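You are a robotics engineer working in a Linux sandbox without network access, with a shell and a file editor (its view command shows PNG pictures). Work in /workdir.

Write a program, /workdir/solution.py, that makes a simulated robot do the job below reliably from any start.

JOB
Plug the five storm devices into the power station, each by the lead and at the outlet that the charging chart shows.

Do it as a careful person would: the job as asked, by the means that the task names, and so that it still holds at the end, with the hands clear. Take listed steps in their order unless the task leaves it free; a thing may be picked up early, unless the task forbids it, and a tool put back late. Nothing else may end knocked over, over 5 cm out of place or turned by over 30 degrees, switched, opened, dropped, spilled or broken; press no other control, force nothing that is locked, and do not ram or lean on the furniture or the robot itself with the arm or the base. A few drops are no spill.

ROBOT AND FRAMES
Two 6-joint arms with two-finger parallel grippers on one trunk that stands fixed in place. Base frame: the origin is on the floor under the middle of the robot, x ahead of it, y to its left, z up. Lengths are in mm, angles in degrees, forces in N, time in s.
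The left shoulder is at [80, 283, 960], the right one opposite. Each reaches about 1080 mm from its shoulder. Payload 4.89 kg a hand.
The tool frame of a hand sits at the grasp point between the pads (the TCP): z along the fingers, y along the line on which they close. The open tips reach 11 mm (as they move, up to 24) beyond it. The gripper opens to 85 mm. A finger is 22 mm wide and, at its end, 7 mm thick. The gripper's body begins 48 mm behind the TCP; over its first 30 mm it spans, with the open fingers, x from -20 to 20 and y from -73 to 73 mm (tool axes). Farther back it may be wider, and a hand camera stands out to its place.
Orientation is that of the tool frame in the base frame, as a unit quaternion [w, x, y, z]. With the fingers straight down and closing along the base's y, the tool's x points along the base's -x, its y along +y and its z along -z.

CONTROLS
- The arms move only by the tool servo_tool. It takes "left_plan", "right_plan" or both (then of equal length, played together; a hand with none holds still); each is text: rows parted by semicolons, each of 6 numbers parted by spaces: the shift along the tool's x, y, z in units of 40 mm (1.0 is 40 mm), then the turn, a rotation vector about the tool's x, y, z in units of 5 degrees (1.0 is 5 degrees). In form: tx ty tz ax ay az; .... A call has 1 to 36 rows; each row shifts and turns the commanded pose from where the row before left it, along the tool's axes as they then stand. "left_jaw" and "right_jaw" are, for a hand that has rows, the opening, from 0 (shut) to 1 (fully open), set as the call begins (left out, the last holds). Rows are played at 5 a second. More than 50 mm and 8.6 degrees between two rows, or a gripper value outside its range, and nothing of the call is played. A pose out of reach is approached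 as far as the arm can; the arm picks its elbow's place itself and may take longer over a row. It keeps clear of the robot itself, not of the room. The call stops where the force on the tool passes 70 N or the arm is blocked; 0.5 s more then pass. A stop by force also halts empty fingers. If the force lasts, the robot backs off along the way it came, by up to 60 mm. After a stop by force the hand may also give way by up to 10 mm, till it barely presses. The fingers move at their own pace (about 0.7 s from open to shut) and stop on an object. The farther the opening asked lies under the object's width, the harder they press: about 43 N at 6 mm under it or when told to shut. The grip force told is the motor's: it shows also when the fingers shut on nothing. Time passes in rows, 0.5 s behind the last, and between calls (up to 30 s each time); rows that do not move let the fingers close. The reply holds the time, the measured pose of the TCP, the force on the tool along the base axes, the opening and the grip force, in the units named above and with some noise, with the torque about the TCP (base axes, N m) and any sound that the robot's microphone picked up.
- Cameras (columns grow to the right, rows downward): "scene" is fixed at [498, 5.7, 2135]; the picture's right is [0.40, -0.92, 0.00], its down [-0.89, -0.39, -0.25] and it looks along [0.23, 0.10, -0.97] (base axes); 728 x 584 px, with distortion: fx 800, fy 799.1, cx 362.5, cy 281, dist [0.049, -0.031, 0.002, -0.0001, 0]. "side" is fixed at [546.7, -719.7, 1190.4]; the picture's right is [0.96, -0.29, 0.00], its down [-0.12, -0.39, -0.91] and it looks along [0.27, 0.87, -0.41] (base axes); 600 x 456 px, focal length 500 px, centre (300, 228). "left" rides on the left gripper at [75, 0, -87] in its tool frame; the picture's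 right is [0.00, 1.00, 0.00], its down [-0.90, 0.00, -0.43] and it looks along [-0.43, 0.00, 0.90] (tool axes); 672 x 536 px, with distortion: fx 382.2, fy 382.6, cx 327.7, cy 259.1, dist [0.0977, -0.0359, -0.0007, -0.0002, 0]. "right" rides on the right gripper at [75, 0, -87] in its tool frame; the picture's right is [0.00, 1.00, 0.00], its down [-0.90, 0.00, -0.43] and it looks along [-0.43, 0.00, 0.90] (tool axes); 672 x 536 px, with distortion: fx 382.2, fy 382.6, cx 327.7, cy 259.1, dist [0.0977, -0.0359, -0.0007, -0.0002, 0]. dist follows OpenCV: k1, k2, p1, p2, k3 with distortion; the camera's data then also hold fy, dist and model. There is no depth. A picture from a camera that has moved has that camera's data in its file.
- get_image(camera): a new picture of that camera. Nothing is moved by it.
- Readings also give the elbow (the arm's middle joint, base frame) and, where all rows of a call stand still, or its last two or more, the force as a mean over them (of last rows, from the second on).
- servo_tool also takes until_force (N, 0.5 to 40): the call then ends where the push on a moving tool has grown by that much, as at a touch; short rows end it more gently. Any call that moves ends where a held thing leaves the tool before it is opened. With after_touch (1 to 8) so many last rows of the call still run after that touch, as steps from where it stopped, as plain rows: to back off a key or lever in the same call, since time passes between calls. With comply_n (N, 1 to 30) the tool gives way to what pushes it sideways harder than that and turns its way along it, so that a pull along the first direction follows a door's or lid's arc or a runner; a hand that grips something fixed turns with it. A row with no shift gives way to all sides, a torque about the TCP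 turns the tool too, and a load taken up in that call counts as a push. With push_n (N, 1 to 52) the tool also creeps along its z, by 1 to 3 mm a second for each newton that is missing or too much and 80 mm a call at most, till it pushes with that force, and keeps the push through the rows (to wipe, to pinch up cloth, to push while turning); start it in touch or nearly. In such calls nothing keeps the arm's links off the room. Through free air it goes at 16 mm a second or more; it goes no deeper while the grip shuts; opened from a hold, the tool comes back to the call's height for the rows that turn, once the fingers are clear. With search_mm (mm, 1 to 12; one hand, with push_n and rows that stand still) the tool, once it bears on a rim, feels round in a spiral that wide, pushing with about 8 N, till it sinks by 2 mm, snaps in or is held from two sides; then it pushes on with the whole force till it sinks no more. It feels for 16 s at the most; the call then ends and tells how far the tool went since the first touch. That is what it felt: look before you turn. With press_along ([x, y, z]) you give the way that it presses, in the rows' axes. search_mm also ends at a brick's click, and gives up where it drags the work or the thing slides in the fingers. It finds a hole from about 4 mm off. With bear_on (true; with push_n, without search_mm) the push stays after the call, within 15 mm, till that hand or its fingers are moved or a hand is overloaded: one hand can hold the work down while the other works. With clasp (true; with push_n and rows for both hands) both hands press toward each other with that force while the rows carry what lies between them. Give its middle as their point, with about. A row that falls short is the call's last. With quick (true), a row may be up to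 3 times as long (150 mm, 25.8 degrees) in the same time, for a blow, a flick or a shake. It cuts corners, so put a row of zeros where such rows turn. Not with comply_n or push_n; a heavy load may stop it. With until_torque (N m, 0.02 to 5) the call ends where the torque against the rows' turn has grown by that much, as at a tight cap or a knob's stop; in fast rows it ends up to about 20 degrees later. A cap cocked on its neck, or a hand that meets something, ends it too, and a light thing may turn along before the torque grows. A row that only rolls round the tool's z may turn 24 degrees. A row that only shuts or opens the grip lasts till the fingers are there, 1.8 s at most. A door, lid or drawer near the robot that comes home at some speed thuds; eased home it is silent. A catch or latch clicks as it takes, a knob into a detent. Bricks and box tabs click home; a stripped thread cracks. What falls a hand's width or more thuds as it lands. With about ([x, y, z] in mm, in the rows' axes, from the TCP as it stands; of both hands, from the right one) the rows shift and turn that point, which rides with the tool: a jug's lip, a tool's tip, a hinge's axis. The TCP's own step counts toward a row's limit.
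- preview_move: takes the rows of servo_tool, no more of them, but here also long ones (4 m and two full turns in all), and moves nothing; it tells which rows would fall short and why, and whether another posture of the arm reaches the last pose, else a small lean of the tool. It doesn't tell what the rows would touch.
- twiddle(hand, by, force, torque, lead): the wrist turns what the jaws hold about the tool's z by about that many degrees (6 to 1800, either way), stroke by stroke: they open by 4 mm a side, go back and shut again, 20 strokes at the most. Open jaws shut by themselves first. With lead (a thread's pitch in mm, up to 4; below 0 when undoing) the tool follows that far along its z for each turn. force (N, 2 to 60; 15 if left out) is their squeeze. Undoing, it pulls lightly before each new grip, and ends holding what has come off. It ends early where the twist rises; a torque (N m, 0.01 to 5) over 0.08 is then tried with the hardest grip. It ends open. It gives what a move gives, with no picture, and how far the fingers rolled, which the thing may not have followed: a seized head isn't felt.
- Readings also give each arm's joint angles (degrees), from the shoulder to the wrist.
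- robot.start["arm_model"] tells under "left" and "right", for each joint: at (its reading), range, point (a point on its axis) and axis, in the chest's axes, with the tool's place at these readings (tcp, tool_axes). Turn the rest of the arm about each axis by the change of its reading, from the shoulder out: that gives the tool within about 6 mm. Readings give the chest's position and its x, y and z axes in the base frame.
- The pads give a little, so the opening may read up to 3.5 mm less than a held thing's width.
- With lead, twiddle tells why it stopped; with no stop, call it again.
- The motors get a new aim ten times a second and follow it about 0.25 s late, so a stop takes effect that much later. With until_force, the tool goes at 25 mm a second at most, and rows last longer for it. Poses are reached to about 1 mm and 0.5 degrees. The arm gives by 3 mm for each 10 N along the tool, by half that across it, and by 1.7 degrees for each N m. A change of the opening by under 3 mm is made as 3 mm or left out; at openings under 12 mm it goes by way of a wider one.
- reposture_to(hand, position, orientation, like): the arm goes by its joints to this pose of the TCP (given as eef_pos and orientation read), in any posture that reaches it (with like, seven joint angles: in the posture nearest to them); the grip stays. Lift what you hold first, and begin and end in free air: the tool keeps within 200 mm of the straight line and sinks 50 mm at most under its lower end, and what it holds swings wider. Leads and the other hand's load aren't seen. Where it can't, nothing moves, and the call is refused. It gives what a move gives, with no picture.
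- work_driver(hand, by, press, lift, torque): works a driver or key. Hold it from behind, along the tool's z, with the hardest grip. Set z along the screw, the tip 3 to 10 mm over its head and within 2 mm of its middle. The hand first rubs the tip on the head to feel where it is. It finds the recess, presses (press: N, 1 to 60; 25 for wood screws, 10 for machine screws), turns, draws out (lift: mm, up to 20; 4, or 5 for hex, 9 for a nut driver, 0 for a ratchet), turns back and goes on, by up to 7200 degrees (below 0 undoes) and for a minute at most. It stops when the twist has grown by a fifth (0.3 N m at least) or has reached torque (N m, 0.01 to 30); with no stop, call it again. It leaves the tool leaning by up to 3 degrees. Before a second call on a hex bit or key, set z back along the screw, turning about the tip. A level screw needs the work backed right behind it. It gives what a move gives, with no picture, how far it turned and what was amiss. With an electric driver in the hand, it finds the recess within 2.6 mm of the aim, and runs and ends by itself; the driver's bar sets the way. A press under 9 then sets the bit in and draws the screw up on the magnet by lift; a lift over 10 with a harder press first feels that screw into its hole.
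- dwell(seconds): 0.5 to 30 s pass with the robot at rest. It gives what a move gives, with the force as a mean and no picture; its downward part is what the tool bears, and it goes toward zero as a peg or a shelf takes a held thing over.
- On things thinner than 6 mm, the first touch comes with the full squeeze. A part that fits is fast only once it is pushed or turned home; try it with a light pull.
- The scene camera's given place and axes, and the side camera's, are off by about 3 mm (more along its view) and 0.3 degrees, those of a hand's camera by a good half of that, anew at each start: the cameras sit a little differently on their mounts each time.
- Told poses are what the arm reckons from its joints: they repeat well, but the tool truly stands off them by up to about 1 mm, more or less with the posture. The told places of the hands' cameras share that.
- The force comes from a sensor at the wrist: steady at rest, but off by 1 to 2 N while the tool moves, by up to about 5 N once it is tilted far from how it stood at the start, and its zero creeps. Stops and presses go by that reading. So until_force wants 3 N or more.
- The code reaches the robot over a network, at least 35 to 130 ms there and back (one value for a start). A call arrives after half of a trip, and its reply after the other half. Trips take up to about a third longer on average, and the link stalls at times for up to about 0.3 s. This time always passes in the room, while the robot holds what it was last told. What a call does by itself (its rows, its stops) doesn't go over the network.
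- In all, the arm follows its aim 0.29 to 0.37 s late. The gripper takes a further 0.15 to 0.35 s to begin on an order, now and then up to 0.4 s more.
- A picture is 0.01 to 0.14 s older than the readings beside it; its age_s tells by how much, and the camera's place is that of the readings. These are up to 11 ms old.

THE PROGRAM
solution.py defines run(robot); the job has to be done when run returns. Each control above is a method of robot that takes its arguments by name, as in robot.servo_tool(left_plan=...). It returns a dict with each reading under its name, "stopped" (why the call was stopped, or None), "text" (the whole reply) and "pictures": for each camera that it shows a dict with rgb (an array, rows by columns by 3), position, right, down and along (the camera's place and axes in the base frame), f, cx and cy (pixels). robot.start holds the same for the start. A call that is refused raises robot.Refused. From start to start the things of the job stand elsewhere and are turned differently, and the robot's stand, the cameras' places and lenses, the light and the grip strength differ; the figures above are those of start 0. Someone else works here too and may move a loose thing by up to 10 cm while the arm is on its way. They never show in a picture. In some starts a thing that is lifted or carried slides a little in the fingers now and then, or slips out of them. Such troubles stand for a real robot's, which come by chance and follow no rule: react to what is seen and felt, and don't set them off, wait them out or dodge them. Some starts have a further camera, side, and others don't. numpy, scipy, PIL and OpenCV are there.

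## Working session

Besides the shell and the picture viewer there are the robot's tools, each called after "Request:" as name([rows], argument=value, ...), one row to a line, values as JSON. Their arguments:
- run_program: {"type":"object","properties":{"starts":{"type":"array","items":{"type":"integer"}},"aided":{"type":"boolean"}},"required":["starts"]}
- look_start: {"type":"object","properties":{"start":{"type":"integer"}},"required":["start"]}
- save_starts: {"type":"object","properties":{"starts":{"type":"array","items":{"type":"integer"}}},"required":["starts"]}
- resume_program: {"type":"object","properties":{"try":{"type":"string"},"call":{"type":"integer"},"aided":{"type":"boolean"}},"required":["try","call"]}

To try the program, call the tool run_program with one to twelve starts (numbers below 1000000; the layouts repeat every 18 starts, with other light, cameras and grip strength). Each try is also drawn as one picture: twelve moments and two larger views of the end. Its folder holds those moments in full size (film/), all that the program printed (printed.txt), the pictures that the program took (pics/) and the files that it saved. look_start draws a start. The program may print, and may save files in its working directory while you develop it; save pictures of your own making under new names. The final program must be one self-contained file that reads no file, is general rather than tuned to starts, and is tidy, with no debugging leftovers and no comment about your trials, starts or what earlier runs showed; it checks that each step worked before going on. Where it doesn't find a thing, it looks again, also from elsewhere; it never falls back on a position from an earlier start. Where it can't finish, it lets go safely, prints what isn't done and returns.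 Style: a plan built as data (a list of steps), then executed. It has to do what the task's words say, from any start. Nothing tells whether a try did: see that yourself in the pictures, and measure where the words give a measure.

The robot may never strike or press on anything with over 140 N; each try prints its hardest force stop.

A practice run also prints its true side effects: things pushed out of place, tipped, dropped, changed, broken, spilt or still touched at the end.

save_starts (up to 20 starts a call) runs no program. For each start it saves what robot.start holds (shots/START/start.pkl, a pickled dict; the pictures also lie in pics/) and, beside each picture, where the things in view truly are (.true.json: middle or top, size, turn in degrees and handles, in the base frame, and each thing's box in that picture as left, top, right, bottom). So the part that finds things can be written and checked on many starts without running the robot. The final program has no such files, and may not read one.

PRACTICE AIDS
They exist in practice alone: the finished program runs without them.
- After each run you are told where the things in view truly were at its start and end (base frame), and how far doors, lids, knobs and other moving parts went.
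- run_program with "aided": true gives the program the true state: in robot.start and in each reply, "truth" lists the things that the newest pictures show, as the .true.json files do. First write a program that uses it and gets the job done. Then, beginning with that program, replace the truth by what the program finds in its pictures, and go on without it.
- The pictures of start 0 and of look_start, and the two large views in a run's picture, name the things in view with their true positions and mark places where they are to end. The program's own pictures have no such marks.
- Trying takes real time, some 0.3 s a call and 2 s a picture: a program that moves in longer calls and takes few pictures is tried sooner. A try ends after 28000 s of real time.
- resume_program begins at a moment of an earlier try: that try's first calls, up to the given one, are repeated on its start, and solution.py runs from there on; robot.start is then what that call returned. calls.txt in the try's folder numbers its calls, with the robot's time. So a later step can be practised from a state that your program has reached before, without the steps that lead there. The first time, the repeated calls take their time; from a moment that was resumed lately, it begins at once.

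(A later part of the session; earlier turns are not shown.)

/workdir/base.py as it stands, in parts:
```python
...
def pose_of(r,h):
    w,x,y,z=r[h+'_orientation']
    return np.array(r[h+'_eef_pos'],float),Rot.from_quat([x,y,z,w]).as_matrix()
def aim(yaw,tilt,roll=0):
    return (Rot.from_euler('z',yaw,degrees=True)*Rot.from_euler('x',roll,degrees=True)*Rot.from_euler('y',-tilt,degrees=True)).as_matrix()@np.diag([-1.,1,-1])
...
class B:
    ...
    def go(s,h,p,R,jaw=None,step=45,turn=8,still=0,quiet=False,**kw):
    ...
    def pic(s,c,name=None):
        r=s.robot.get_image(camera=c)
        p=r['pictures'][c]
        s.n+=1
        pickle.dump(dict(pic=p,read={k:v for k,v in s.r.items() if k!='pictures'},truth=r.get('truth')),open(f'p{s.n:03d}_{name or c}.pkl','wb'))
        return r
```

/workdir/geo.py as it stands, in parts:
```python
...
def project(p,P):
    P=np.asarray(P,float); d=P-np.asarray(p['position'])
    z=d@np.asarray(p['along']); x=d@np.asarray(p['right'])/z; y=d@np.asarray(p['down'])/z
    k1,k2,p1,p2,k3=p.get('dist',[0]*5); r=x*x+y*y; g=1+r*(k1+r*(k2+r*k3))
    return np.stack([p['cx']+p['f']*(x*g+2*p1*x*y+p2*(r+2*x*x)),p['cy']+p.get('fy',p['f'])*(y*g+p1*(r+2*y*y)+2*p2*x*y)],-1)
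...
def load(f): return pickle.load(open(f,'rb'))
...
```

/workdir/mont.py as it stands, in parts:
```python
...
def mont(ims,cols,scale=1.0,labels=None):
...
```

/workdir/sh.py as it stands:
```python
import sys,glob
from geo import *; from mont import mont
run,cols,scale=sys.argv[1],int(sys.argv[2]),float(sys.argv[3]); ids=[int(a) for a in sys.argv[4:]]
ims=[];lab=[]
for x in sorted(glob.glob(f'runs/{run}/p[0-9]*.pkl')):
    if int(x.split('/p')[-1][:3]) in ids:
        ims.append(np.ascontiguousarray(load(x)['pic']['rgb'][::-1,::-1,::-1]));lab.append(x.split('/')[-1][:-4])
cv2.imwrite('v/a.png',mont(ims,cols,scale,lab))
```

View /workdir/v/a.png

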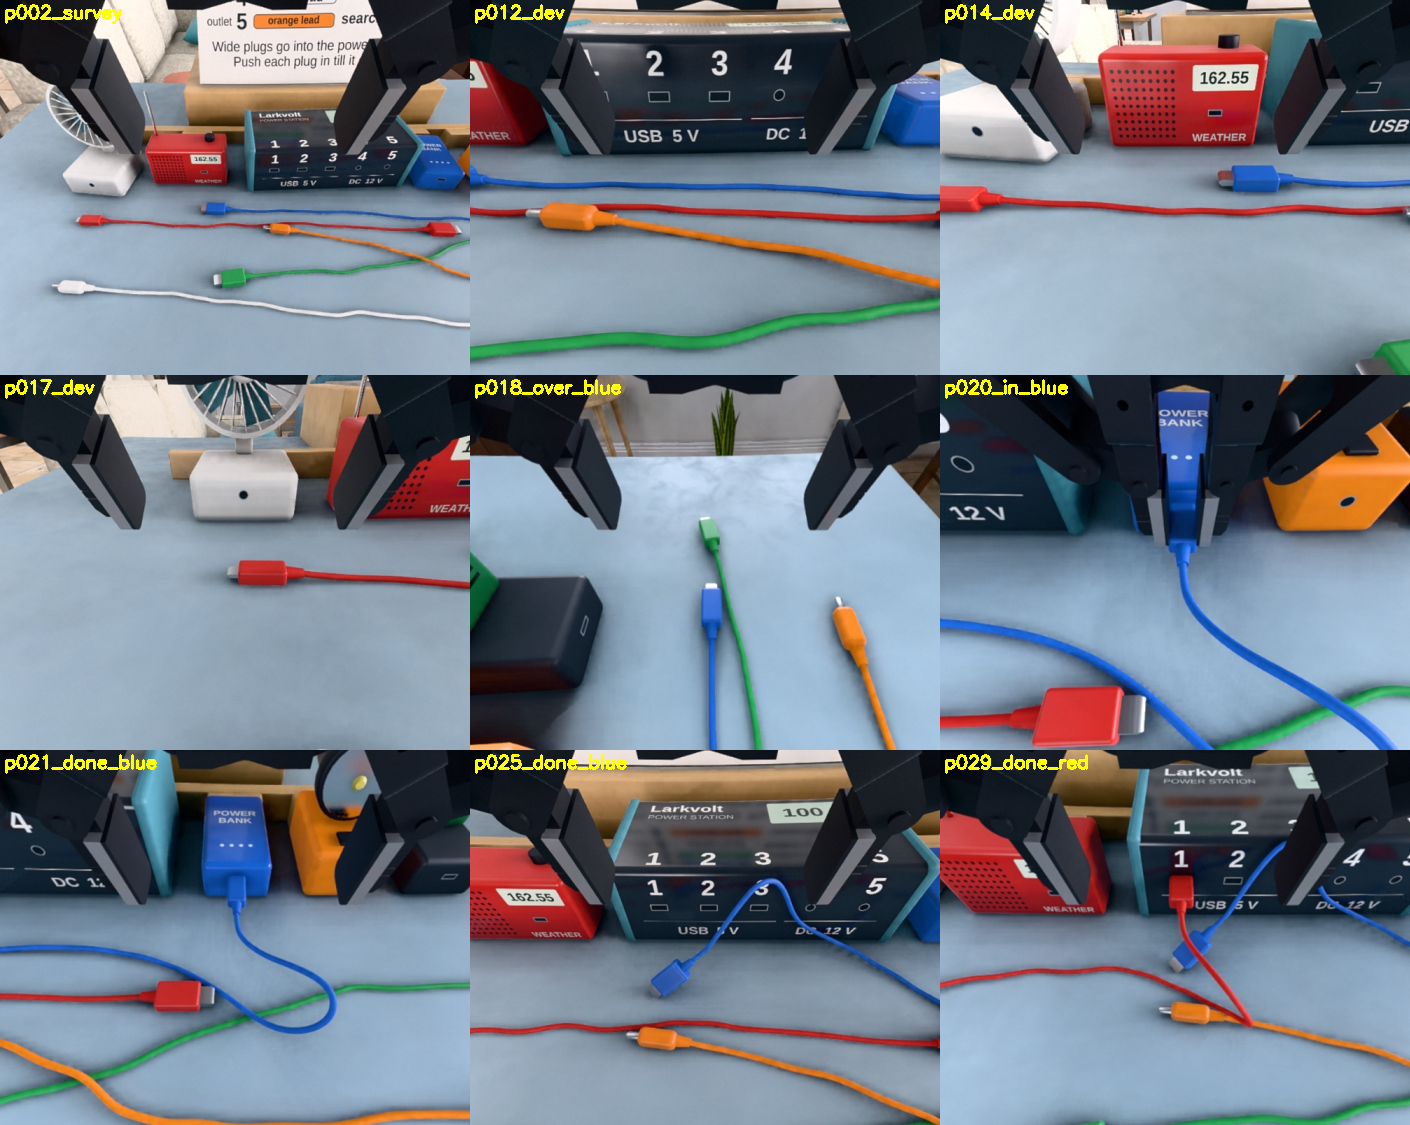

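```bash
cd /workdir && grep -n "109.2\|103.9" runs/014_start7/calls.txt | cut -c1-150; cat base.py > solution.py; cat >> solution.py <<'EOF'
def run(robot):
    b=B(robot)
    def st(tag):
        r=b.pic('left',tag); t=[t for t in r['truth'] if t['name']=='blue wide plug']
        print(tag,t and (t[0]['centre'],t[0]['yaw'],t[0]['tilt'],t[0]['size'])); return t and t[0]
    b.go('right',[650,-300,900],aim(0,15),quiet=True)
    R=aim(90,8)
    def at(x,y,z,R=R): return np.array([x,y,z])-23*R[:,2]
    b.go('left',at(790,137,850),R,jaw=1,quiet=True); b.go('left',at(790,137,800),R,quiet=True); t=st('first')
    x,y,_=t['centre']
    b.go('left',at(x,y,790),R,jaw=0.35,still=4,quiet=True); b.go('left',at(x,y,754),R,step=10)
    b.go('left',at(x-26,y,753),R,step=4)
    b.go('left',at(x-26,y,800),R,quiet=True); b.go('left',at(x-26,y,800),R,jaw=1,still=4,quiet=True); t=st('pushed')
    robot.dwell(seconds=4); t=st('later')
    x,y,_=t['centre']
    b.go('left',at(x,y,790),R,jaw=0.35,still=4,quiet=True); b.go('left',at(x,y,745.5),R,step=10)
    b.go('left',at(x,y,745.5),R,jaw=0,still=4); st('held')
    R2=aim(90,8,50)
    b.go('left',at(x-60,y,765),R,step=20); b.go('left',at(x-60,y,765,R2),R2); st('rolled'); b.go('left',at(x-60,y,752,R2),R2)
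    b.go('left',at(x-60,y,752,R2),R2,jaw=0.3,still=4); b.go('left',at(x-60,y,752,R2)-40*R2[:,2],R2,step=10)
    b.go('left',at(x-60,y,800),R,jaw=1,still=4,quiet=True); t=st('released')
EOF
```

```text
73:73 103.9 s servo_tool
77:77 109.2 s servo_tool
```

Request:
resume_program(try="014_start7", call=77, aided=true)

```text
start 7: the program ran to its end; ended at 147 s after 24 calls; force stops 0; side effects: none; picture: runs/015_start7/film.png
truly, at the start (base frame, mm): red lead middle [784.0, 82.0, 742.0]; red wide plug middle [776.0, -160.0, 745.0], turned 178.0 degrees; red narrow plug middle [791.0, 322.0, 745.0], turned -2.0 degrees; blue lead middle [804.0, -123.0, 742.0]; blue wide plug middle [812.0, 148.0, 745.0], turned -2.0 degrees; blue narrow plug middle [795.0, -393.0, 745.0], turned 178.0 degrees; green lead middle [749.0, -177.0, 742.0]; green wide plug middle [701.0, 119.0, 745.0], turned 9.0 degrees; green narrow plug middle [794.0, -472.0, 745.0], turned -170.0 degrees; white lead middle [666.0, 3.0, 742.0]; white round plug middle [642.0, -298.0, 746.0], turned 175.0 degrees; white round plug middle [692.0, 303.0, 746.0], turned -5.0 degrees; orange lead middle [728.0, -158.0, 743.0]; orange round plug middle [775.0, 56.0, 746.0], turned -7.0 degrees; orange round plug middle [707.0, -376.0, 746.0], turned 178.0 degrees; searchlight middle [877.0, -288.0, 794.0], turned -89.0 degrees
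truly, at the end (base frame, mm): red lead middle [780.0, 83.0, 742.0]; red wide plug middle [776.0, -157.0, 745.0], turned 176.0 degrees; red narrow plug middle [791.0, 320.0, 745.0], turned -8.0 degrees; blue lead middle [774.0, -100.0, 751.0]; blue wide plug middle [721.0, 139.0, 749.0], turned -22.0 degrees; blue narrow plug middle [855.0, -201.0, 762.0], turned -89.0 degrees; green lead middle [750.0, -177.0, 742.0]; green wide plug middle [701.0, 119.0, 745.0], turned 9.0 degrees; green narrow plug middle [794.0, -472.0, 745.0], turned -170.0 degrees; white lead middle [666.0, 3.0, 742.0]; white round plug middle [642.0, -298.0, 746.0], turned 175.0 degrees; white round plug middle [692.0, 303.0, 746.0], turned -5.0 degrees; orange lead middle [725.0, -159.0, 743.0]; orange round plug middle [757.0, 59.0, 746.0], turned 1.0 degrees; orange round plug middle [707.0, -377.0, 746.0], turned 179.0 degrees; weather radio middle [896.0, 195.0, 810.0], turned -90.0 degrees
first ([803.0, 137.0, 749.0], -68.0, 90, [18.0, 11.0, 47.0])
go left [803.  133.8 776.8] err [-0.4 -0.1 -0.1] [-0.2  0.2  0.1] t 118.8 F [0.6, -0.3, 0.1] open 29.7 [] 1.6
go left [777.  133.8 775.8] err [ 0.3 -0.1  0. ] [-0.2  0.2  0.1] t 120.9 F [1.1, 0.2, -0.8] open 29.7 [] 7.2
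pushed ([786.0, 136.0, 749.0], -44.0, 90, [18.0, 11.0, 47.0])
later ([786.0, 136.0, 749.0], -44.0, 90, [18.0, 11.0, 47.0])
go left [786.  132.8 768.3] err [-0.3  0.   0.2] [-0.1  0.2  0.1] t 132.9 F [-0.1, 0.5, -0.3] open 29.7 [] 1.7
go left [786.  132.8 768.3] err [-0.3  0.1  0.4] [-0.1  0.3  0.1] t 135.0 F [-0.2, 0.8, 0.8] open 10.8 [] 9.5
held ([785.0, 136.0, 749.0], 162.0, 90, [18.0, 11.0, 47.0])
go left [726.  132.8 787.8] err [-0.8  0.1  0.5] [-0.1  0.2  0.1] t 136.7 F [0.5, -0.3, -1.2] open 10.8 [] 9.5
go left [743.4 132.8 779.6] err [-5.5  1.2  1.1] [-0.1 -7.9  0.3] t 139.0 F [1.1, -1.0, -1.1] open 10.8 ['left hand out of reach, approached as far as the arm can: row 7 (row 7: joint 3 at its end (1 is at the shoulder); short by 4.0 mm and 7.0 degrees)'] 7.3
rolled ([725.0, 137.0, 766.0], 0.0, 90, [18.0, 11.0, 47.0])
go left [743.4 132.8 766.6] err [-3.6  1.3  1. ] [-0.1 -8.1  0.4] t 140.1 F [1.0, -1.1, -1.5] open 10.8 [] 3.0
go left [743.4 132.8 766.6] err [-3.5  1.1  1.9] [-0.1 -8.   0.3] t 142.4 F [0.9, 0.6, 1.0] open 25.9 [] 3.7
go left [773.8 127.2 792.1] err [-34.6   6.5 -22. ] [-0.1 -8.   0.2] t 143.3 F [-0.4, -1.0, 0.1] open 25.9 ['left hand out of reach, approached as far as the arm can: row 1 (row 1: joint 3 at its end (1 is at the shoulder); short by 7.0 mm and 0.0 degrees)'] 0.8
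released ([721.0, 139.0, 749.0], -22.0, 90, [18.0, 11.0, 47.0])
```

```bash
cd /workdir && cat base.py > solution.py; cat >> solution.py <<'EOF'
def run(robot):
    b=B(robot)
    def st(tag):
        r=b.pic('left',tag); t=[t for t in r['truth'] if t['name']=='blue wide plug']
        print(tag,t and (t[0]['centre'],t[0]['yaw'],t[0]['tilt'])); return t and t[0]
    b.go('right',[600,-400,900],aim(0,15),quiet=True)
    R=aim(90,8)
    def at(x,y,z,R=R): return np.array([x,y,z])-23*R[:,2]
    b.go('left',at(790,137,850),R,jaw=1,quiet=True); b.go('left',at(790,137,800),R,quiet=True); t=st('first')
    for over,lay,yaw in ((-70,-70,90),(70,70,20),(-110,-70,60)):
        x,y,z=t['centre']
        if z<747: 
            robot.dwell(seconds=3); st('flat later'); break
        b.go('left',at(x,y,790),R,jaw=0.35,still=4,quiet=True); b.go('left',at(x,y,747),R,step=10,quiet=True)
        b.go('left',at(x,y,747),R,jaw=0,still=4); st('held')
        R1=aim(yaw,8); R2=aim(yaw,8,over); R3=aim(yaw,8,lay); x=720
        b.go('left',at(x,y,775,R1),R1,step=20,quiet=True); b.go('left',at(x,y,790 if abs(over)<80 else 860,R2),R2,quiet=True); st('rolled')
        b.go('left',at(x,y,790,R3),R3,quiet=True); b.go('left',at(x,y,766,R3),R3,step=8)
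        b.go('left',at(x,y,766,R3),R3,jaw=0.3,still=4,quiet=True); st('open'); b.go('left',at(x,y,768,R3)-35*R3[:,2],R3,step=10,quiet=True); st('out')
        b.go('left',at(x,y,830,R3)-35*R3[:,2],R3,quiet=True)
        b.go('left',at(x,y,810),R,jaw=1,still=4,quiet=True); t=st('released')
EOF
```

```text
(no output)
```

Request:
resume_program(try="014_start7", call=77, aided=true)

```text
start 7: the program ran to its end; ended at 183 s after 52 calls; force stops 0; side effects: none; picture: runs/016_start7/film.png
truly, at the start (base frame, mm): red lead middle [784.0, 82.0, 742.0]; red wide plug middle [776.0, -160.0, 745.0], turned 178.0 degrees; red narrow plug middle [791.0, 322.0, 745.0], turned -2.0 degrees; blue lead middle [804.0, -123.0, 742.0]; blue wide plug middle [812.0, 148.0, 745.0], turned -2.0 degrees; blue narrow plug middle [795.0, -393.0, 745.0], turned 178.0 degrees; green lead middle [749.0, -177.0, 742.0]; green wide plug middle [701.0, 119.0, 745.0], turned 9.0 degrees; green narrow plug middle [794.0, -472.0, 745.0], turned -170.0 degrees; white lead middle [666.0, 3.0, 742.0]; white round plug middle [642.0, -298.0, 746.0], turned 175.0 degrees; white round plug middle [692.0, 303.0, 746.0], turned -5.0 degrees; orange lead middle [728.0, -158.0, 743.0]; orange round plug middle [775.0, 56.0, 746.0], turned -7.0 degrees; orange round plug middle [707.0, -376.0, 746.0], turned 178.0 degrees; searchlight middle [877.0, -288.0, 794.0], turned -89.0 degrees
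truly, at the end (base frame, mm): red lead middle [781.0, 82.0, 742.0]; red wide plug middle [749.0, -155.0, 745.0], turned 168.0 degrees; red narrow plug middle [791.0, 322.0, 745.0], turned -2.0 degrees; blue lead middle [764.0, -75.0, 750.0]; blue wide plug middle [694.0, 161.0, 749.0], turned 1.0 degrees; blue narrow plug middle [855.0, -202.0, 762.0], turned -87.0 degrees; green lead middle [743.0, -178.0, 742.0]; green wide plug middle [692.0, 118.0, 745.0], turned 5.0 degrees; green narrow plug middle [794.0, -473.0, 745.0], turned -172.0 degrees; white lead middle [658.0, -6.0, 747.0]; white round plug middle [644.0, -301.0, 746.0], turned 177.0 degrees; white round plug middle [768.0, 258.0, 748.0], turned -38.0 degrees; orange lead middle [727.0, -158.0, 743.0]; orange round plug middle [775.0, 56.0, 746.0], turned -6.0 degrees; orange round plug middle [707.0, -376.0, 746.0], turned 178.0 degrees; weather radio middle [896.0, 195.0, 810.0], turned -90.0 degrees
first ([803.0, 137.0, 749.0], -68.0, 90)
go left [803.  133.8 769.8] err [-0.3 -0.1  0. ] [ 0.1  0.2 -0.1] t 121.4 F [0.5, -0.1, -0.1] open 11.1 [] 3.3
held ([802.0, 137.0, 749.0], -8.0, 90)
rolled ([716.0, 137.0, 790.0], 180.0, 90)
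go left [698.6 133.8 773.8] err [-0.2  0.3  2.9] [-0.4  1.1 -0.2] t 128.3 F [2.9, 3.6, 9.6] open 10.8 [] 4.1
open ([727.0, 146.0, 749.0], -97.0, 90)
out ([727.0, 146.0, 749.0], -97.0, 90)
released ([727.0, 146.0, 749.0], -97.0, 90)
go left [727.  142.8 769.8] err [0.2 0.  0.1] [0.  0.2 0.3] t 143.0 F [0.5, -1.0, 0.2] open 11.1 [] 3.9
held ([727.0, 146.0, 749.0], 4.0, 90)
rolled ([719.0, 144.0, 791.0], -70.0, 90)
go left [724.3 124.8 773.8] err [ 1.3 -0.9  2.8] [-1.3 -0.2  0. ] t 150.9 F [0.7, 3.7, 7.9] open 10.8 [] 6.0
open ([689.0, 178.0, 750.0], 76.0, 86)
out ([689.0, 178.0, 750.0], 76.0, 86)
released ([689.0, 178.0, 750.0], 76.0, 86)
go left [689.  174.8 769.8] err [-4.1 30.5 -4. ] [-1.8  0.  -0.4] t 165.6 F [0.5, -0.1, 0.8] open 2.4 ['stopped in row 1 (left hand): the held thing left the tool; the commanded pose is now the measured one'] 7.9
held ([690.0, 163.0, 749.0], 18.0, 90)
rolled ([700.0, 160.0, 749.0], -2.0, 90)
go left [699.9 185.9 773.8] err [-10.8   7.   -1.4] [6.  9.9 0.1] t 173.8 F [2.3, 2.4, 7.2] open 1.9 [] 6.2
open ([697.0, 163.0, 753.0], 110.0, 72)
out ([694.0, 161.0, 749.0], 1.0, 90)
released ([694.0, 161.0, 749.0], 1.0, 90)
```

```bash
cd /workdir && python sh.py 016_start7 4 0.56 1 2 3 4 5 6 7 8 9 10 11 16
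```

```text
(no output)
```

View /workdir/v/a.png

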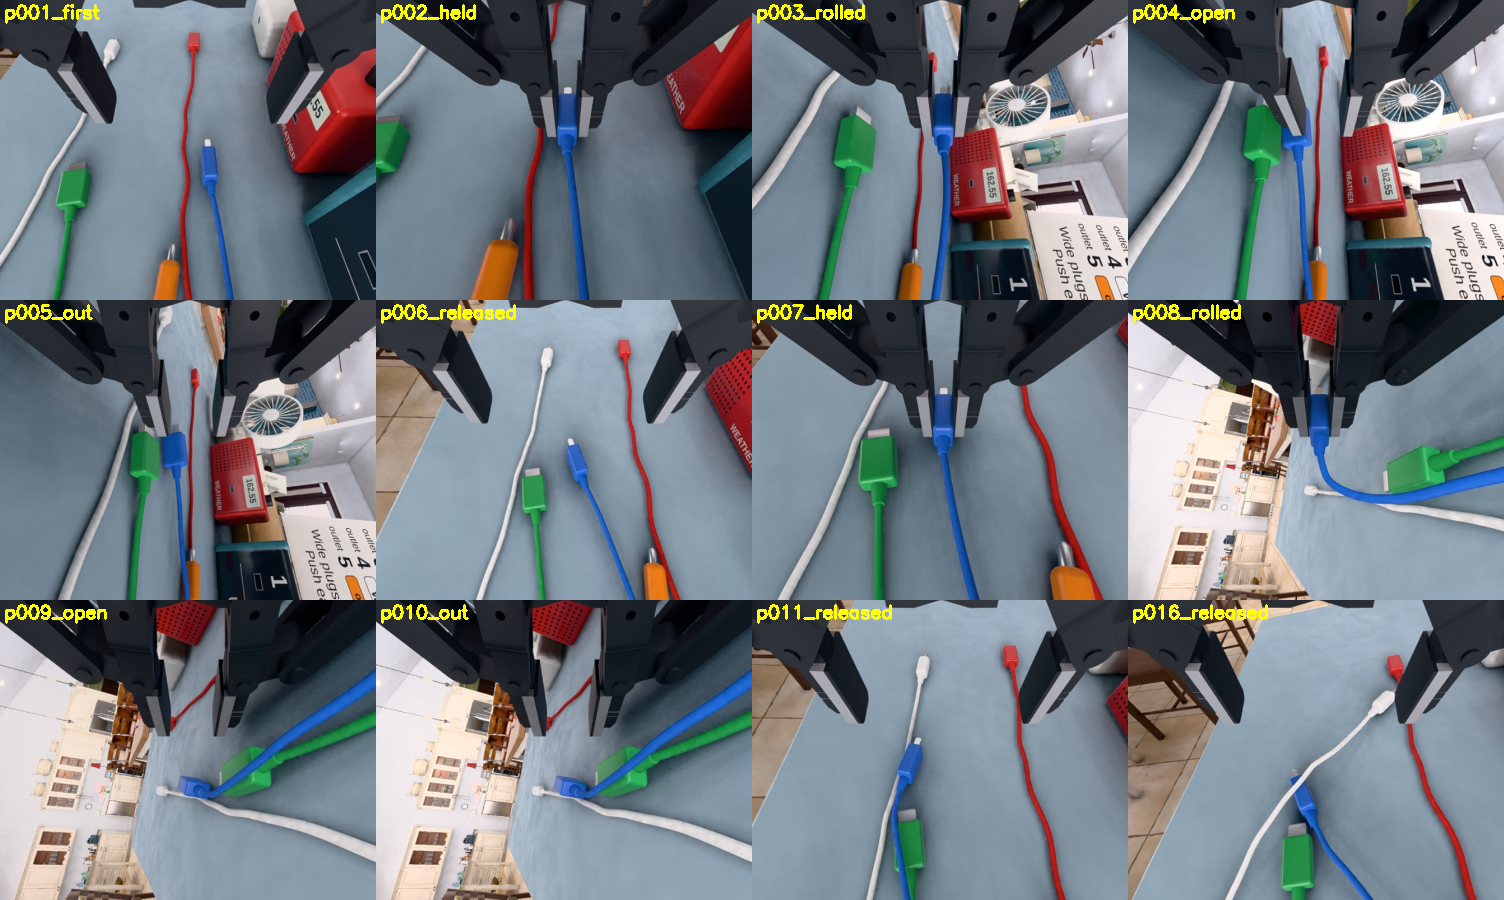

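```bash
cd /workdir && ls runs/016_start7/film runs/014_start7/pics | head -30; python - <<'EOF'
from geo import *; from mont import mont
f=sorted(glob.glob('runs/014_start7/pics/*scene.png')); print(f)
ims=[cv2.imread(x) for x in f[:3]]+[np.ascontiguousarray(load('runs/014_start7/p019_held_blue.pkl')['pic']['rgb'][::-1,::-1,::-1])]
cv2.imwrite('v/a.png',mont(ims,2,1.0))
EOF
```

```text
runs/014_start7/pics:
000_left.json
000_left.png
000_right.json
000_right.png
000_scene.json
000_scene.png
000_side.json
000_side.png
004_left.json
004_left.png
007_left.json
007_left.png
012_right.json
012_right.png
014_right.json
014_right.png
016_right.json
016_right.png
023_right.json
023_right.png
025_right.json
025_right.png
027_right.json
027_right.png
034_right.json
034_right.png
036_right.json
036_right.png
042_right.json
['runs/014_start7/pics/000_scene.png', 'runs/014_start7/pics/071_scene.png', 'runs/014_start7/pics/095_scene.png', 'runs/014_start7/pics/119_scene.png', 'runs/014_start7/pics/142_scene.png', 'runs/014_start7/pics/164_scene.png', 'runs/014_start7/pics/184_scene.png', 'runs/014_start7/pics/206_scene.png', 'runs/014_start7/pics/225_scene.png', 'runs/014_start7/pics/246_scene.png', 'runs/014_start7/pics/265_scene.png']
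```

View /workdir/v/a.png

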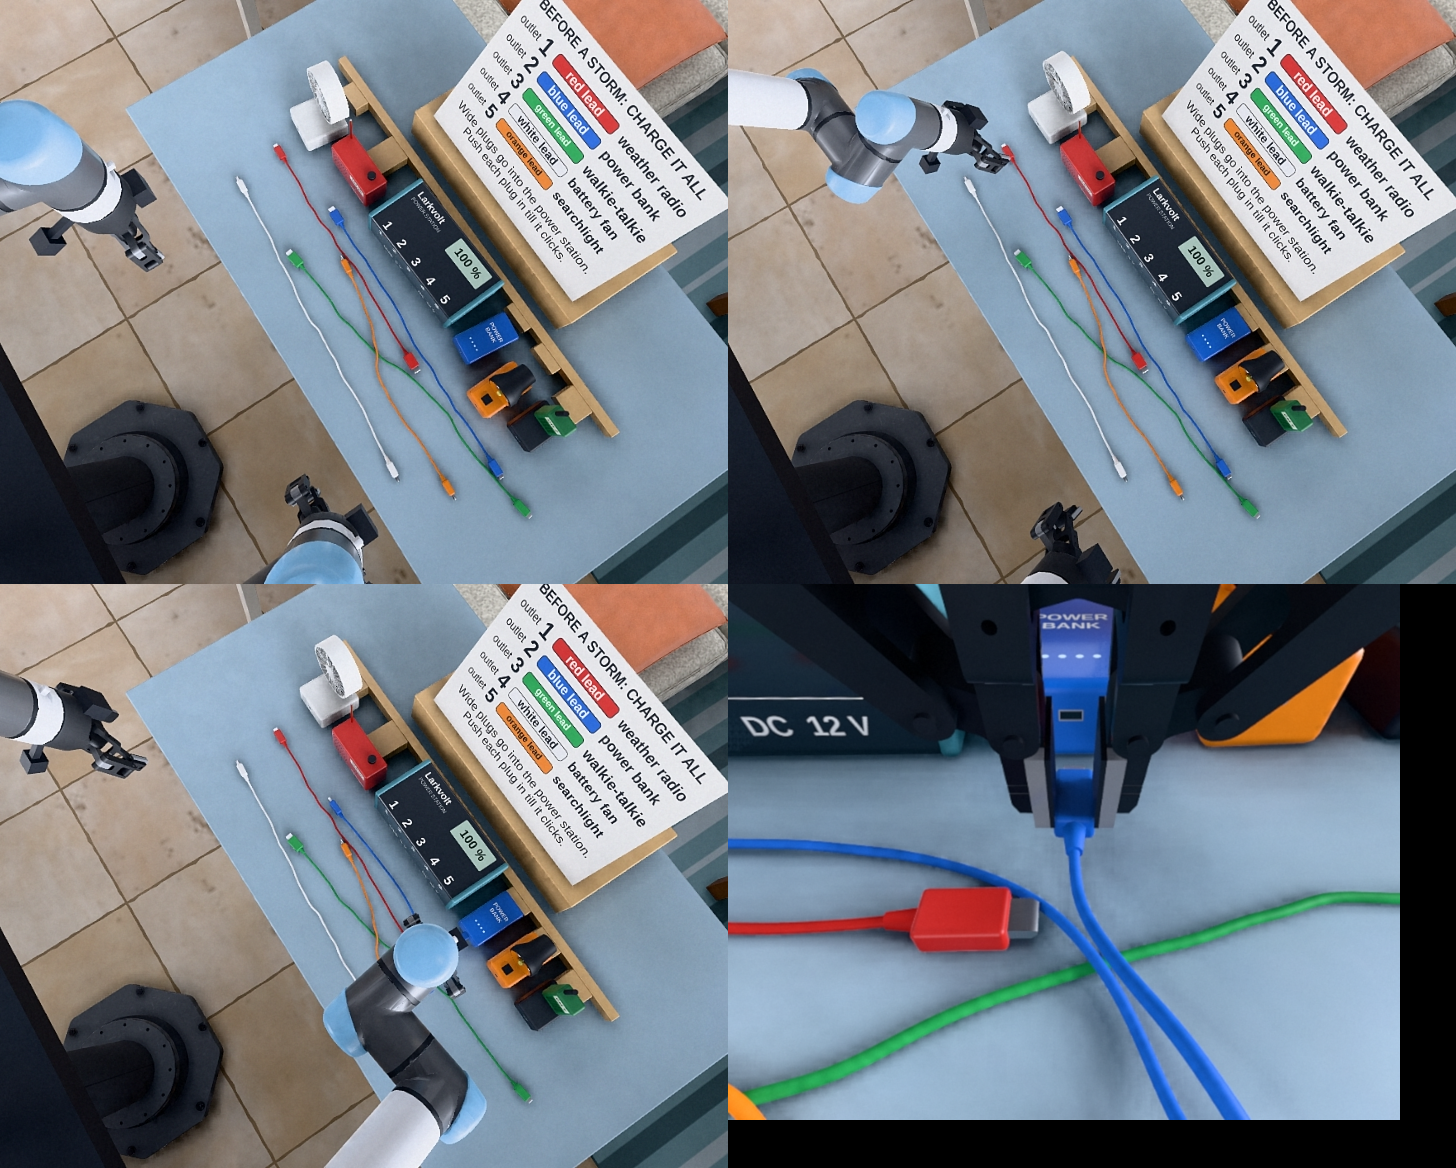

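```bash
cd /workdir && cat base.py > solution.py; cat >> solution.py <<'EOF'
def run(robot):
    b=B(robot)
    def st(tag):
        r=b.pic('left',tag); t=[t for t in r['truth'] if t['name']=='blue wide plug']
        print(tag,t and (t[0]['centre'],t[0]['yaw'],t[0]['tilt']),[(u['centre'],u['size']) for u in r['truth'] if u['name']=='blue lead']); return t and t[0]
    b.go('right',[600,-400,900],aim(0,15),quiet=True)
    R=aim(90,8)
    def at(x,y,z,R=R): return np.array([x,y,z])-23*R[:,2]
    b.go('left',at(790,137,850),R,jaw=1,quiet=True); b.go('left',at(790,137,800),R,quiet=True); t=st('first')
    for X,Y in ((745,225),(735,262),(735,280)):
        x,y,z=t['centre']
        if z<747: break
        b.go('left',at(x,y,790),R,jaw=0.35,still=4,quiet=True); b.go('left',at(x,y,747),R,step=10,quiet=True)
        b.go('left',at(x,y,747),R,jaw=0,still=4); st('held')
        b.go('left',at(x,y,765),R,step=20,quiet=True); b.go('left',at(X,Y,765),R,step=15); b.go('left',at(X,Y,748),R,step=10,quiet=True); b.pic('scene')
        b.go('left',at(X,Y,748),R,jaw=0.4,still=4,quiet=True)
        b.go('left',at(X,Y,810),R,quiet=True); b.go('left',at(X,Y,810),R,jaw=1,still=4,quiet=True); t=st('released')
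EOF
sed -n 56,64p runs/014_start7/calls.txt
```

```text
56 73.1 s servo_tool
57 74.8 s servo_tool
58 75.0 s get_image
59 75.1 s get_image
60 76.4 s servo_tool
61 78.4 s servo_tool
62 81.2 s servo_tool
63 84.5 s servo_tool
64 84.6 s get_image
```

Request:
resume_program(try="014_start7", call=77, aided=true)

```text
start 7: the program crashed; ended at 116 s after 4 calls; force stops 0; side effects: none; picture: runs/017_start7/film.png
truly, at the start (base frame, mm): red lead middle [784.0, 82.0, 742.0]; red wide plug middle [776.0, -160.0, 745.0], turned 178.0 degrees; red narrow plug middle [791.0, 322.0, 745.0], turned -2.0 degrees; blue lead middle [804.0, -123.0, 742.0]; blue wide plug middle [812.0, 148.0, 745.0], turned -2.0 degrees; blue narrow plug middle [795.0, -393.0, 745.0], turned 178.0 degrees; green lead middle [749.0, -177.0, 742.0]; green wide plug middle [701.0, 119.0, 745.0], turned 9.0 degrees; green narrow plug middle [794.0, -472.0, 745.0], turned -170.0 degrees; white lead middle [666.0, 3.0, 742.0]; white round plug middle [642.0, -298.0, 746.0], turned 175.0 degrees; white round plug middle [692.0, 303.0, 746.0], turned -5.0 degrees; orange lead middle [728.0, -158.0, 743.0]; orange round plug middle [775.0, 56.0, 746.0], turned -7.0 degrees; orange round plug middle [707.0, -376.0, 746.0], turned 178.0 degrees; searchlight middle [877.0, -288.0, 794.0], turned -89.0 degrees
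truly, at the end (base frame, mm): red lead middle [784.0, 82.0, 742.0]; red wide plug middle [776.0, -160.0, 745.0], turned 178.0 degrees; red narrow plug middle [791.0, 322.0, 745.0], turned -2.0 degrees; blue lead middle [797.0, -106.0, 752.0]; blue wide plug middle [803.0, 137.0, 749.0], turned -68.0 degrees; blue narrow plug middle [855.0, -200.0, 762.0], turned -92.0 degrees; green lead middle [750.0, -177.0, 742.0]; green wide plug middle [701.0, 119.0, 745.0], turned 9.0 degrees; green narrow plug middle [794.0, -472.0, 745.0], turned -170.0 degrees; white lead middle [666.0, 3.0, 742.0]; white round plug middle [642.0, -298.0, 746.0], turned 175.0 degrees; white round plug middle [692.0, 303.0, 746.0], turned -5.0 degrees; orange lead middle [728.0, -158.0, 743.0]; orange round plug middle [775.0, 56.0, 746.0], turned -7.0 degrees; orange round plug middle [707.0, -376.0, 746.0], turned 178.0 degrees; weather radio middle [896.0, 195.0, 810.0], turned -90.0 degrees
Traceback (most recent call last):
  File "solution.py", line 51, in run
    b.go('left',at(790,137,850),R,jaw=1,quiet=True); b.go('left',at(790,137,800),R,quiet=True); t=st('first')
                                                                                                  ~~^^^^^^^^^
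  File "solution.py", line 47, in st
    print(tag,t and (t[0]['centre'],t[0]['yaw'],t[0]['tilt']),[(u['centre'],u['size']) for u in r['truth'] if u['name']=='blue lead']); return t and t[0]
                                                                            ~^^^^^^^^
KeyError: 'size'
```

```bash
cd /workdir && sed -i "s/(u\['centre'\],u\['size'\])/u/" solution.py
```

```text
(no output)
```

Request:
resume_program(try="014_start7", call=77, aided=true)

```text
start 7: the program ran to its end; ended at 162 s after 40 calls; force stops 0; side effects: none; picture: runs/018_start7/film.png
truly, at the start (base frame, mm): red lead middle [784.0, 82.0, 742.0]; red wide plug middle [776.0, -160.0, 745.0], turned 178.0 degrees; red narrow plug middle [791.0, 322.0, 745.0], turned -2.0 degrees; blue lead middle [804.0, -123.0, 742.0]; blue wide plug middle [812.0, 148.0, 745.0], turned -2.0 degrees; blue narrow plug middle [795.0, -393.0, 745.0], turned 178.0 degrees; green lead middle [749.0, -177.0, 742.0]; green wide plug middle [701.0, 119.0, 745.0], turned 9.0 degrees; green narrow plug middle [794.0, -472.0, 745.0], turned -170.0 degrees; white lead middle [666.0, 3.0, 742.0]; white round plug middle [642.0, -298.0, 746.0], turned 175.0 degrees; white round plug middle [692.0, 303.0, 746.0], turned -5.0 degrees; orange lead middle [728.0, -158.0, 743.0]; orange round plug middle [775.0, 56.0, 746.0], turned -7.0 degrees; orange round plug middle [707.0, -376.0, 746.0], turned 178.0 degrees; searchlight middle [877.0, -288.0, 794.0], turned -89.0 degrees
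truly, at the end (base frame, mm): red lead middle [784.0, 85.0, 742.0]; red wide plug middle [745.0, -148.0, 745.0], turned 162.0 degrees; red narrow plug middle [791.0, 323.0, 745.0], turned -2.0 degrees; blue lead middle [764.0, 1.0, 749.0]; blue wide plug middle [734.0, 266.0, 749.0], turned -14.0 degrees; blue narrow plug middle [855.0, -200.0, 762.0], turned -93.0 degrees; green lead middle [744.0, -178.0, 742.0]; green wide plug middle [701.0, 120.0, 745.0], turned 8.0 degrees; green narrow plug middle [794.0, -473.0, 745.0], turned -171.0 degrees; white lead middle [666.0, 3.0, 742.0]; white round plug middle [642.0, -298.0, 746.0], turned 175.0 degrees; white round plug middle [692.0, 303.0, 746.0], turned -5.0 degrees; orange lead middle [727.0, -158.0, 743.0]; orange round plug middle [775.0, 56.0, 746.0], turned -7.0 degrees; orange round plug middle [707.0, -376.0, 746.0], turned 178.0 degrees; weather radio middle [896.0, 195.0, 810.0], turned -90.0 degrees
first ([803.0, 137.0, 749.0], -68.0, 90) [{'name': 'blue lead', 'centre': [797.0, -106.0, 752.0], 'corners': [[804.0, 116.0, 749.0], [804.0, 116.0, 749.0], [749.0, -244.0, 772.0], [835.0, -199.0, 763.0]], 'top_z': 784.0}]
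go left [803.  133.8 769.8] err [-0.2 -0.1 -0.2] [ 0.1  0.2 -0.1] t 121.3 F [0.4, 0.0, 0.2] open 11.1 [] 2.8
held ([802.0, 137.0, 749.0], -33.0, 90) [{'name': 'blue lead', 'centre': [797.0, -106.0, 752.0], 'corners': [[802.0, 116.0, 749.0], [802.0, 116.0, 749.0], [749.0, -244.0, 772.0], [835.0, -199.0, 763.0]], 'top_z': 783.0}]
go left [745.  221.8 787.8] err [-0.1 -0.7  0.3] [ 0.1  0.2 -0.1] t 124.7 F [0.5, -0.2, -0.5] open 11.1 [] 9.5
released ([744.0, 225.0, 749.0], -33.0, 90) [{'name': 'blue lead', 'centre': [763.0, -36.0, 748.0], 'corners': [[835.0, -200.0, 763.0], [744.0, 203.0, 749.0], [744.0, 203.0, 749.0], [746.0, -197.0, 751.0]], 'top_z': 763.0}]
go left [744.  221.8 769.8] err [ 0.  -0.4  0.2] [-0.1 -0.2 -0.1] t 137.7 F [0.2, 0.1, 0.1] open 10.8 [] 2.3
held ([744.0, 225.0, 749.0], 4.0, 90) [{'name': 'blue lead', 'centre': [763.0, -36.0, 748.0], 'corners': [[835.0, -200.0, 763.0], [744.0, 203.0, 749.0], [744.0, 203.0, 749.0], [746.0, -197.0, 751.0]], 'top_z': 763.0}]
go left [735.  258.8 787.8] err [ 0.1 -0.4  0.7] [ 0.   0.2 -0.1] t 140.1 F [0.8, -0.3, -0.8] open 10.8 [] 4.3
released ([734.0, 261.0, 749.0], -25.0, 90) [{'name': 'blue lead', 'centre': [763.0, -5.0, 747.0], 'corners': [[835.0, -200.0, 763.0], [735.0, 239.0, 749.0], [735.0, 239.0, 749.0], [774.0, -181.0, 755.0]], 'top_z': 763.0}]
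go left [734.  257.8 769.8] err [-0.1 -0.6  0.1] [-0.1  0.1  0.1] t 152.9 F [0.4, -0.8, 0.4] open 11.1 [] 2.7
held ([733.0, 260.0, 749.0], -86.0, 90) [{'name': 'blue lead', 'centre': [762.0, -5.0, 747.0], 'corners': [[835.0, -200.0, 763.0], [733.0, 239.0, 749.0], [733.0, 239.0, 749.0], [774.0, -181.0, 755.0]], 'top_z': 763.0}]
go left [735.  276.8 787.8] err [ 0.2 -0.6  0.4] [-0.1  0.1  0.1] t 155.1 F [0.4, -0.5, -0.4] open 11.1 [] 3.6
released ([734.0, 266.0, 749.0], -14.0, 90) [{'name': 'blue lead', 'centre': [764.0, 1.0, 749.0], 'corners': [[835.0, -199.0, 762.0], [737.0, 244.0, 749.0], [737.0, 244.0, 749.0], [776.0, -174.0, 760.0]], 'top_z': 762.0}]
```

```bash
cd /workdir && tail -3 runs/018_start7/calls.txt; cat base.py > solution.py; cat >> solution.py <<'EOF'
def run(robot):
    b=B(robot)
    def st(tag):
        r=b.pic('left',tag); t=[t for t in r['truth'] if t['name']=='blue wide plug']
        print(tag,t and (t[0]['centre'],t[0]['yaw'],t[0]['tilt']),[u['top_z'] for u in r['truth'] if u['name']=='blue lead']); return t and t[0]
    R=aim(90,8)
    def at(x,y,z,R=R): return np.array([x,y,z])-23*R[:,2]
    t=st('first')
    for over,lay,X,Y in ((-65,-65,745,250),(-120,-65,745,250)):
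        x,y,z=t['centre']
        if z<747: 
            robot.dwell(seconds=3); st('flat later'); break
        b.go('left',at(x,y,790),R,jaw=0.35,still=4,quiet=True); b.go('left',at(x,y,747),R,step=10,quiet=True)
        b.go('left',at(x,y,747),R,jaw=0,still=4)
        R2=aim(90,8,over); R3=aim(90,8,lay)
        b.go('left',at(X,Y,775),R,step=20,quiet=True); b.go('left',at(X,Y,790,R3),R3,quiet=True)
        if over!=lay: b.go('left',at(X,Y-20,900,R3),R3,quiet=True); b.go('left',at(X,Y-20,900,R2),R2); b.go('left',at(X,Y-20,900,R3),R3,quiet=True)
        b.go('left',at(X,Y,790,R3),R3,quiet=True); b.go('left',at(X,Y,762,R3),R3,step=8); st('rolled')
        b.go('left',at(X,Y,762,R3),R3,jaw=0.25,still=4,quiet=True); st('open'); b.go('left',at(X,Y,764,R3)-35*R3[:,2],R3,step=10,quiet=True); st('out')
        b.go('left',at(X,Y,830,R3)-35*R3[:,2],R3,quiet=True)
        b.go('left',at(X,Y,810),R,jaw=1,still=4,quiet=True); t=st('released')
EOF
```

```text
115 159.6 s servo_tool
116 162.3 s servo_tool
117 162.4 s get_image
```

Request:
resume_program(try="018_start7", call=116, aided=true)

```text
start 7: the program ran to its end; ended at 187 s after 18 calls; force stops 0; side effects: none; picture: runs/019_start7/film.png
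truly, at the start (base frame, mm): red lead middle [784.0, 82.0, 742.0]; red wide plug middle [776.0, -160.0, 745.0], turned 178.0 degrees; red narrow plug middle [791.0, 322.0, 745.0], turned -2.0 degrees; blue lead middle [804.0, -123.0, 742.0]; blue wide plug middle [812.0, 148.0, 745.0], turned -2.0 degrees; blue narrow plug middle [795.0, -393.0, 745.0], turned 178.0 degrees; green lead middle [749.0, -177.0, 742.0]; green wide plug middle [701.0, 119.0, 745.0], turned 9.0 degrees; green narrow plug middle [794.0, -472.0, 745.0], turned -170.0 degrees; white lead middle [666.0, 3.0, 742.0]; white round plug middle [642.0, -298.0, 746.0], turned 175.0 degrees; white round plug middle [692.0, 303.0, 746.0], turned -5.0 degrees; orange lead middle [728.0, -158.0, 743.0]; orange round plug middle [775.0, 56.0, 746.0], turned -7.0 degrees; orange round plug middle [707.0, -376.0, 746.0], turned 178.0 degrees; searchlight middle [877.0, -288.0, 794.0], turned -89.0 degrees
truly, at the end (base frame, mm): red lead middle [784.0, 85.0, 742.0]; red wide plug middle [745.0, -148.0, 745.0], turned 162.0 degrees; red narrow plug middle [791.0, 323.0, 745.0], turned -2.0 degrees; blue lead middle [766.0, -13.0, 749.0]; blue wide plug middle [762.0, 251.0, 745.0], turned 0.0 degrees; blue narrow plug middle [855.0, -200.0, 762.0], turned -93.0 degrees; green lead middle [744.0, -178.0, 742.0]; green wide plug middle [701.0, 120.0, 745.0], turned 8.0 degrees; green narrow plug middle [794.0, -473.0, 745.0], turned -172.0 degrees; white lead middle [666.0, 3.0, 742.0]; white round plug middle [642.0, -298.0, 746.0], turned 175.0 degrees; white round plug middle [692.0, 303.0, 746.0], turned -5.0 degrees; orange lead middle [727.0, -158.0, 743.0]; orange round plug middle [775.0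, 56.0, 746.0], turned -7.0 degrees; orange round plug middle [707.0, -376.0, 746.0], turned 178.0 degrees; weather radio middle [896.0, 195.0, 810.0], turned -90.0 degrees
first ([734.0, 266.0, 749.0], -14.0, 90) [762.0]
go left [734.  262.8 769.8] err [0.5 0.3 0. ] [ 0.4 -0.1 -0. ] t 168.3 F [0.5, -0.3, -0.8] open 11.1 [] 3.8
go left [724.4 246.8 771.6] err [0.2 0.  0.6] [ 0.2  0.3 -0. ] t 174.4 F [0.3, 2.7, 1.4] open 10.8 [] 4.3
rolled ([742.0, 250.0, 763.0], 180.0, 90) [764.0]
open ([762.0, 251.0, 745.0], 0.0, 90) [764.0]
out ([762.0, 251.0, 745.0], 0.0, 90) [764.0]
released ([762.0, 251.0, 745.0], 0.0, 90) [764.0]
flat later ([762.0, 251.0, 745.0], 0.0, 90) [764.0]
```

```bash
cd /workdir && python - <<'EOF'
from geo import *; from mont import mont
from base import pose_of
import pickle
ims=[]
d=load('runs/014_start1/p029_over_red.pkl'); p=d['pic']; print({k:v for k,v in p.items() if k!='rgb'}); print(d['read']['left_opening'])
q,Q=pose_of(d['read'],'left')
for d,h in ((load('runs/014_start1/p037_over_green.pkl'),'right'),(load('runs/014_start7/p018_over_blue.pkl'),'right')):
    p=d['pic']; q,Q=pose_of(d['read'],h); s=4
    im=cv2.resize(p['rgb'][300:470,440:620,::-1],None,fx=s,fy=s,interpolation=cv2.INTER_CUBIC); im=(255*(im/255.)**0.7).astype(np.uint8)
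    for a,b in (((11,42.6,11),(-11,42.6,11)),((11,42.6,11),(11,49.6,11)),((11,49.6,11),(11,49.6,-26)),((11,42.6,11),(11,42.6,-26)),((-11,42.6,11),(-11,42.6,-26))):
        uv=(project(p,q+np.linspace(a,b,12)@Q.T)-[440,300]+.5)*s
        for u in uv: cv2.circle(im,(int(u[0]),int(u[1])),1,(0,0,255),-1)
    ims.append(im)
cv2.imwrite('v/a.png',mont(ims,2))
EOF
```

```text
{'position': array([657.8, 222.7, 913.7]), 'right': array([-0.9988, -0.048 ,  0.0038]), 'down': array([-0.0379,  0.8329,  0.5522]), 'along': array([-0.0296,  0.5514, -0.8337]), 'f': 382.2, 'cx': 327.7, 'cy': 259.1, 'fy': 382.6, 'dist': array([ 0.0977, -0.0359, -0.0007, -0.0002,  0.    ]), 'model': 'radial', 'age_s': 0.033}
84.7
```

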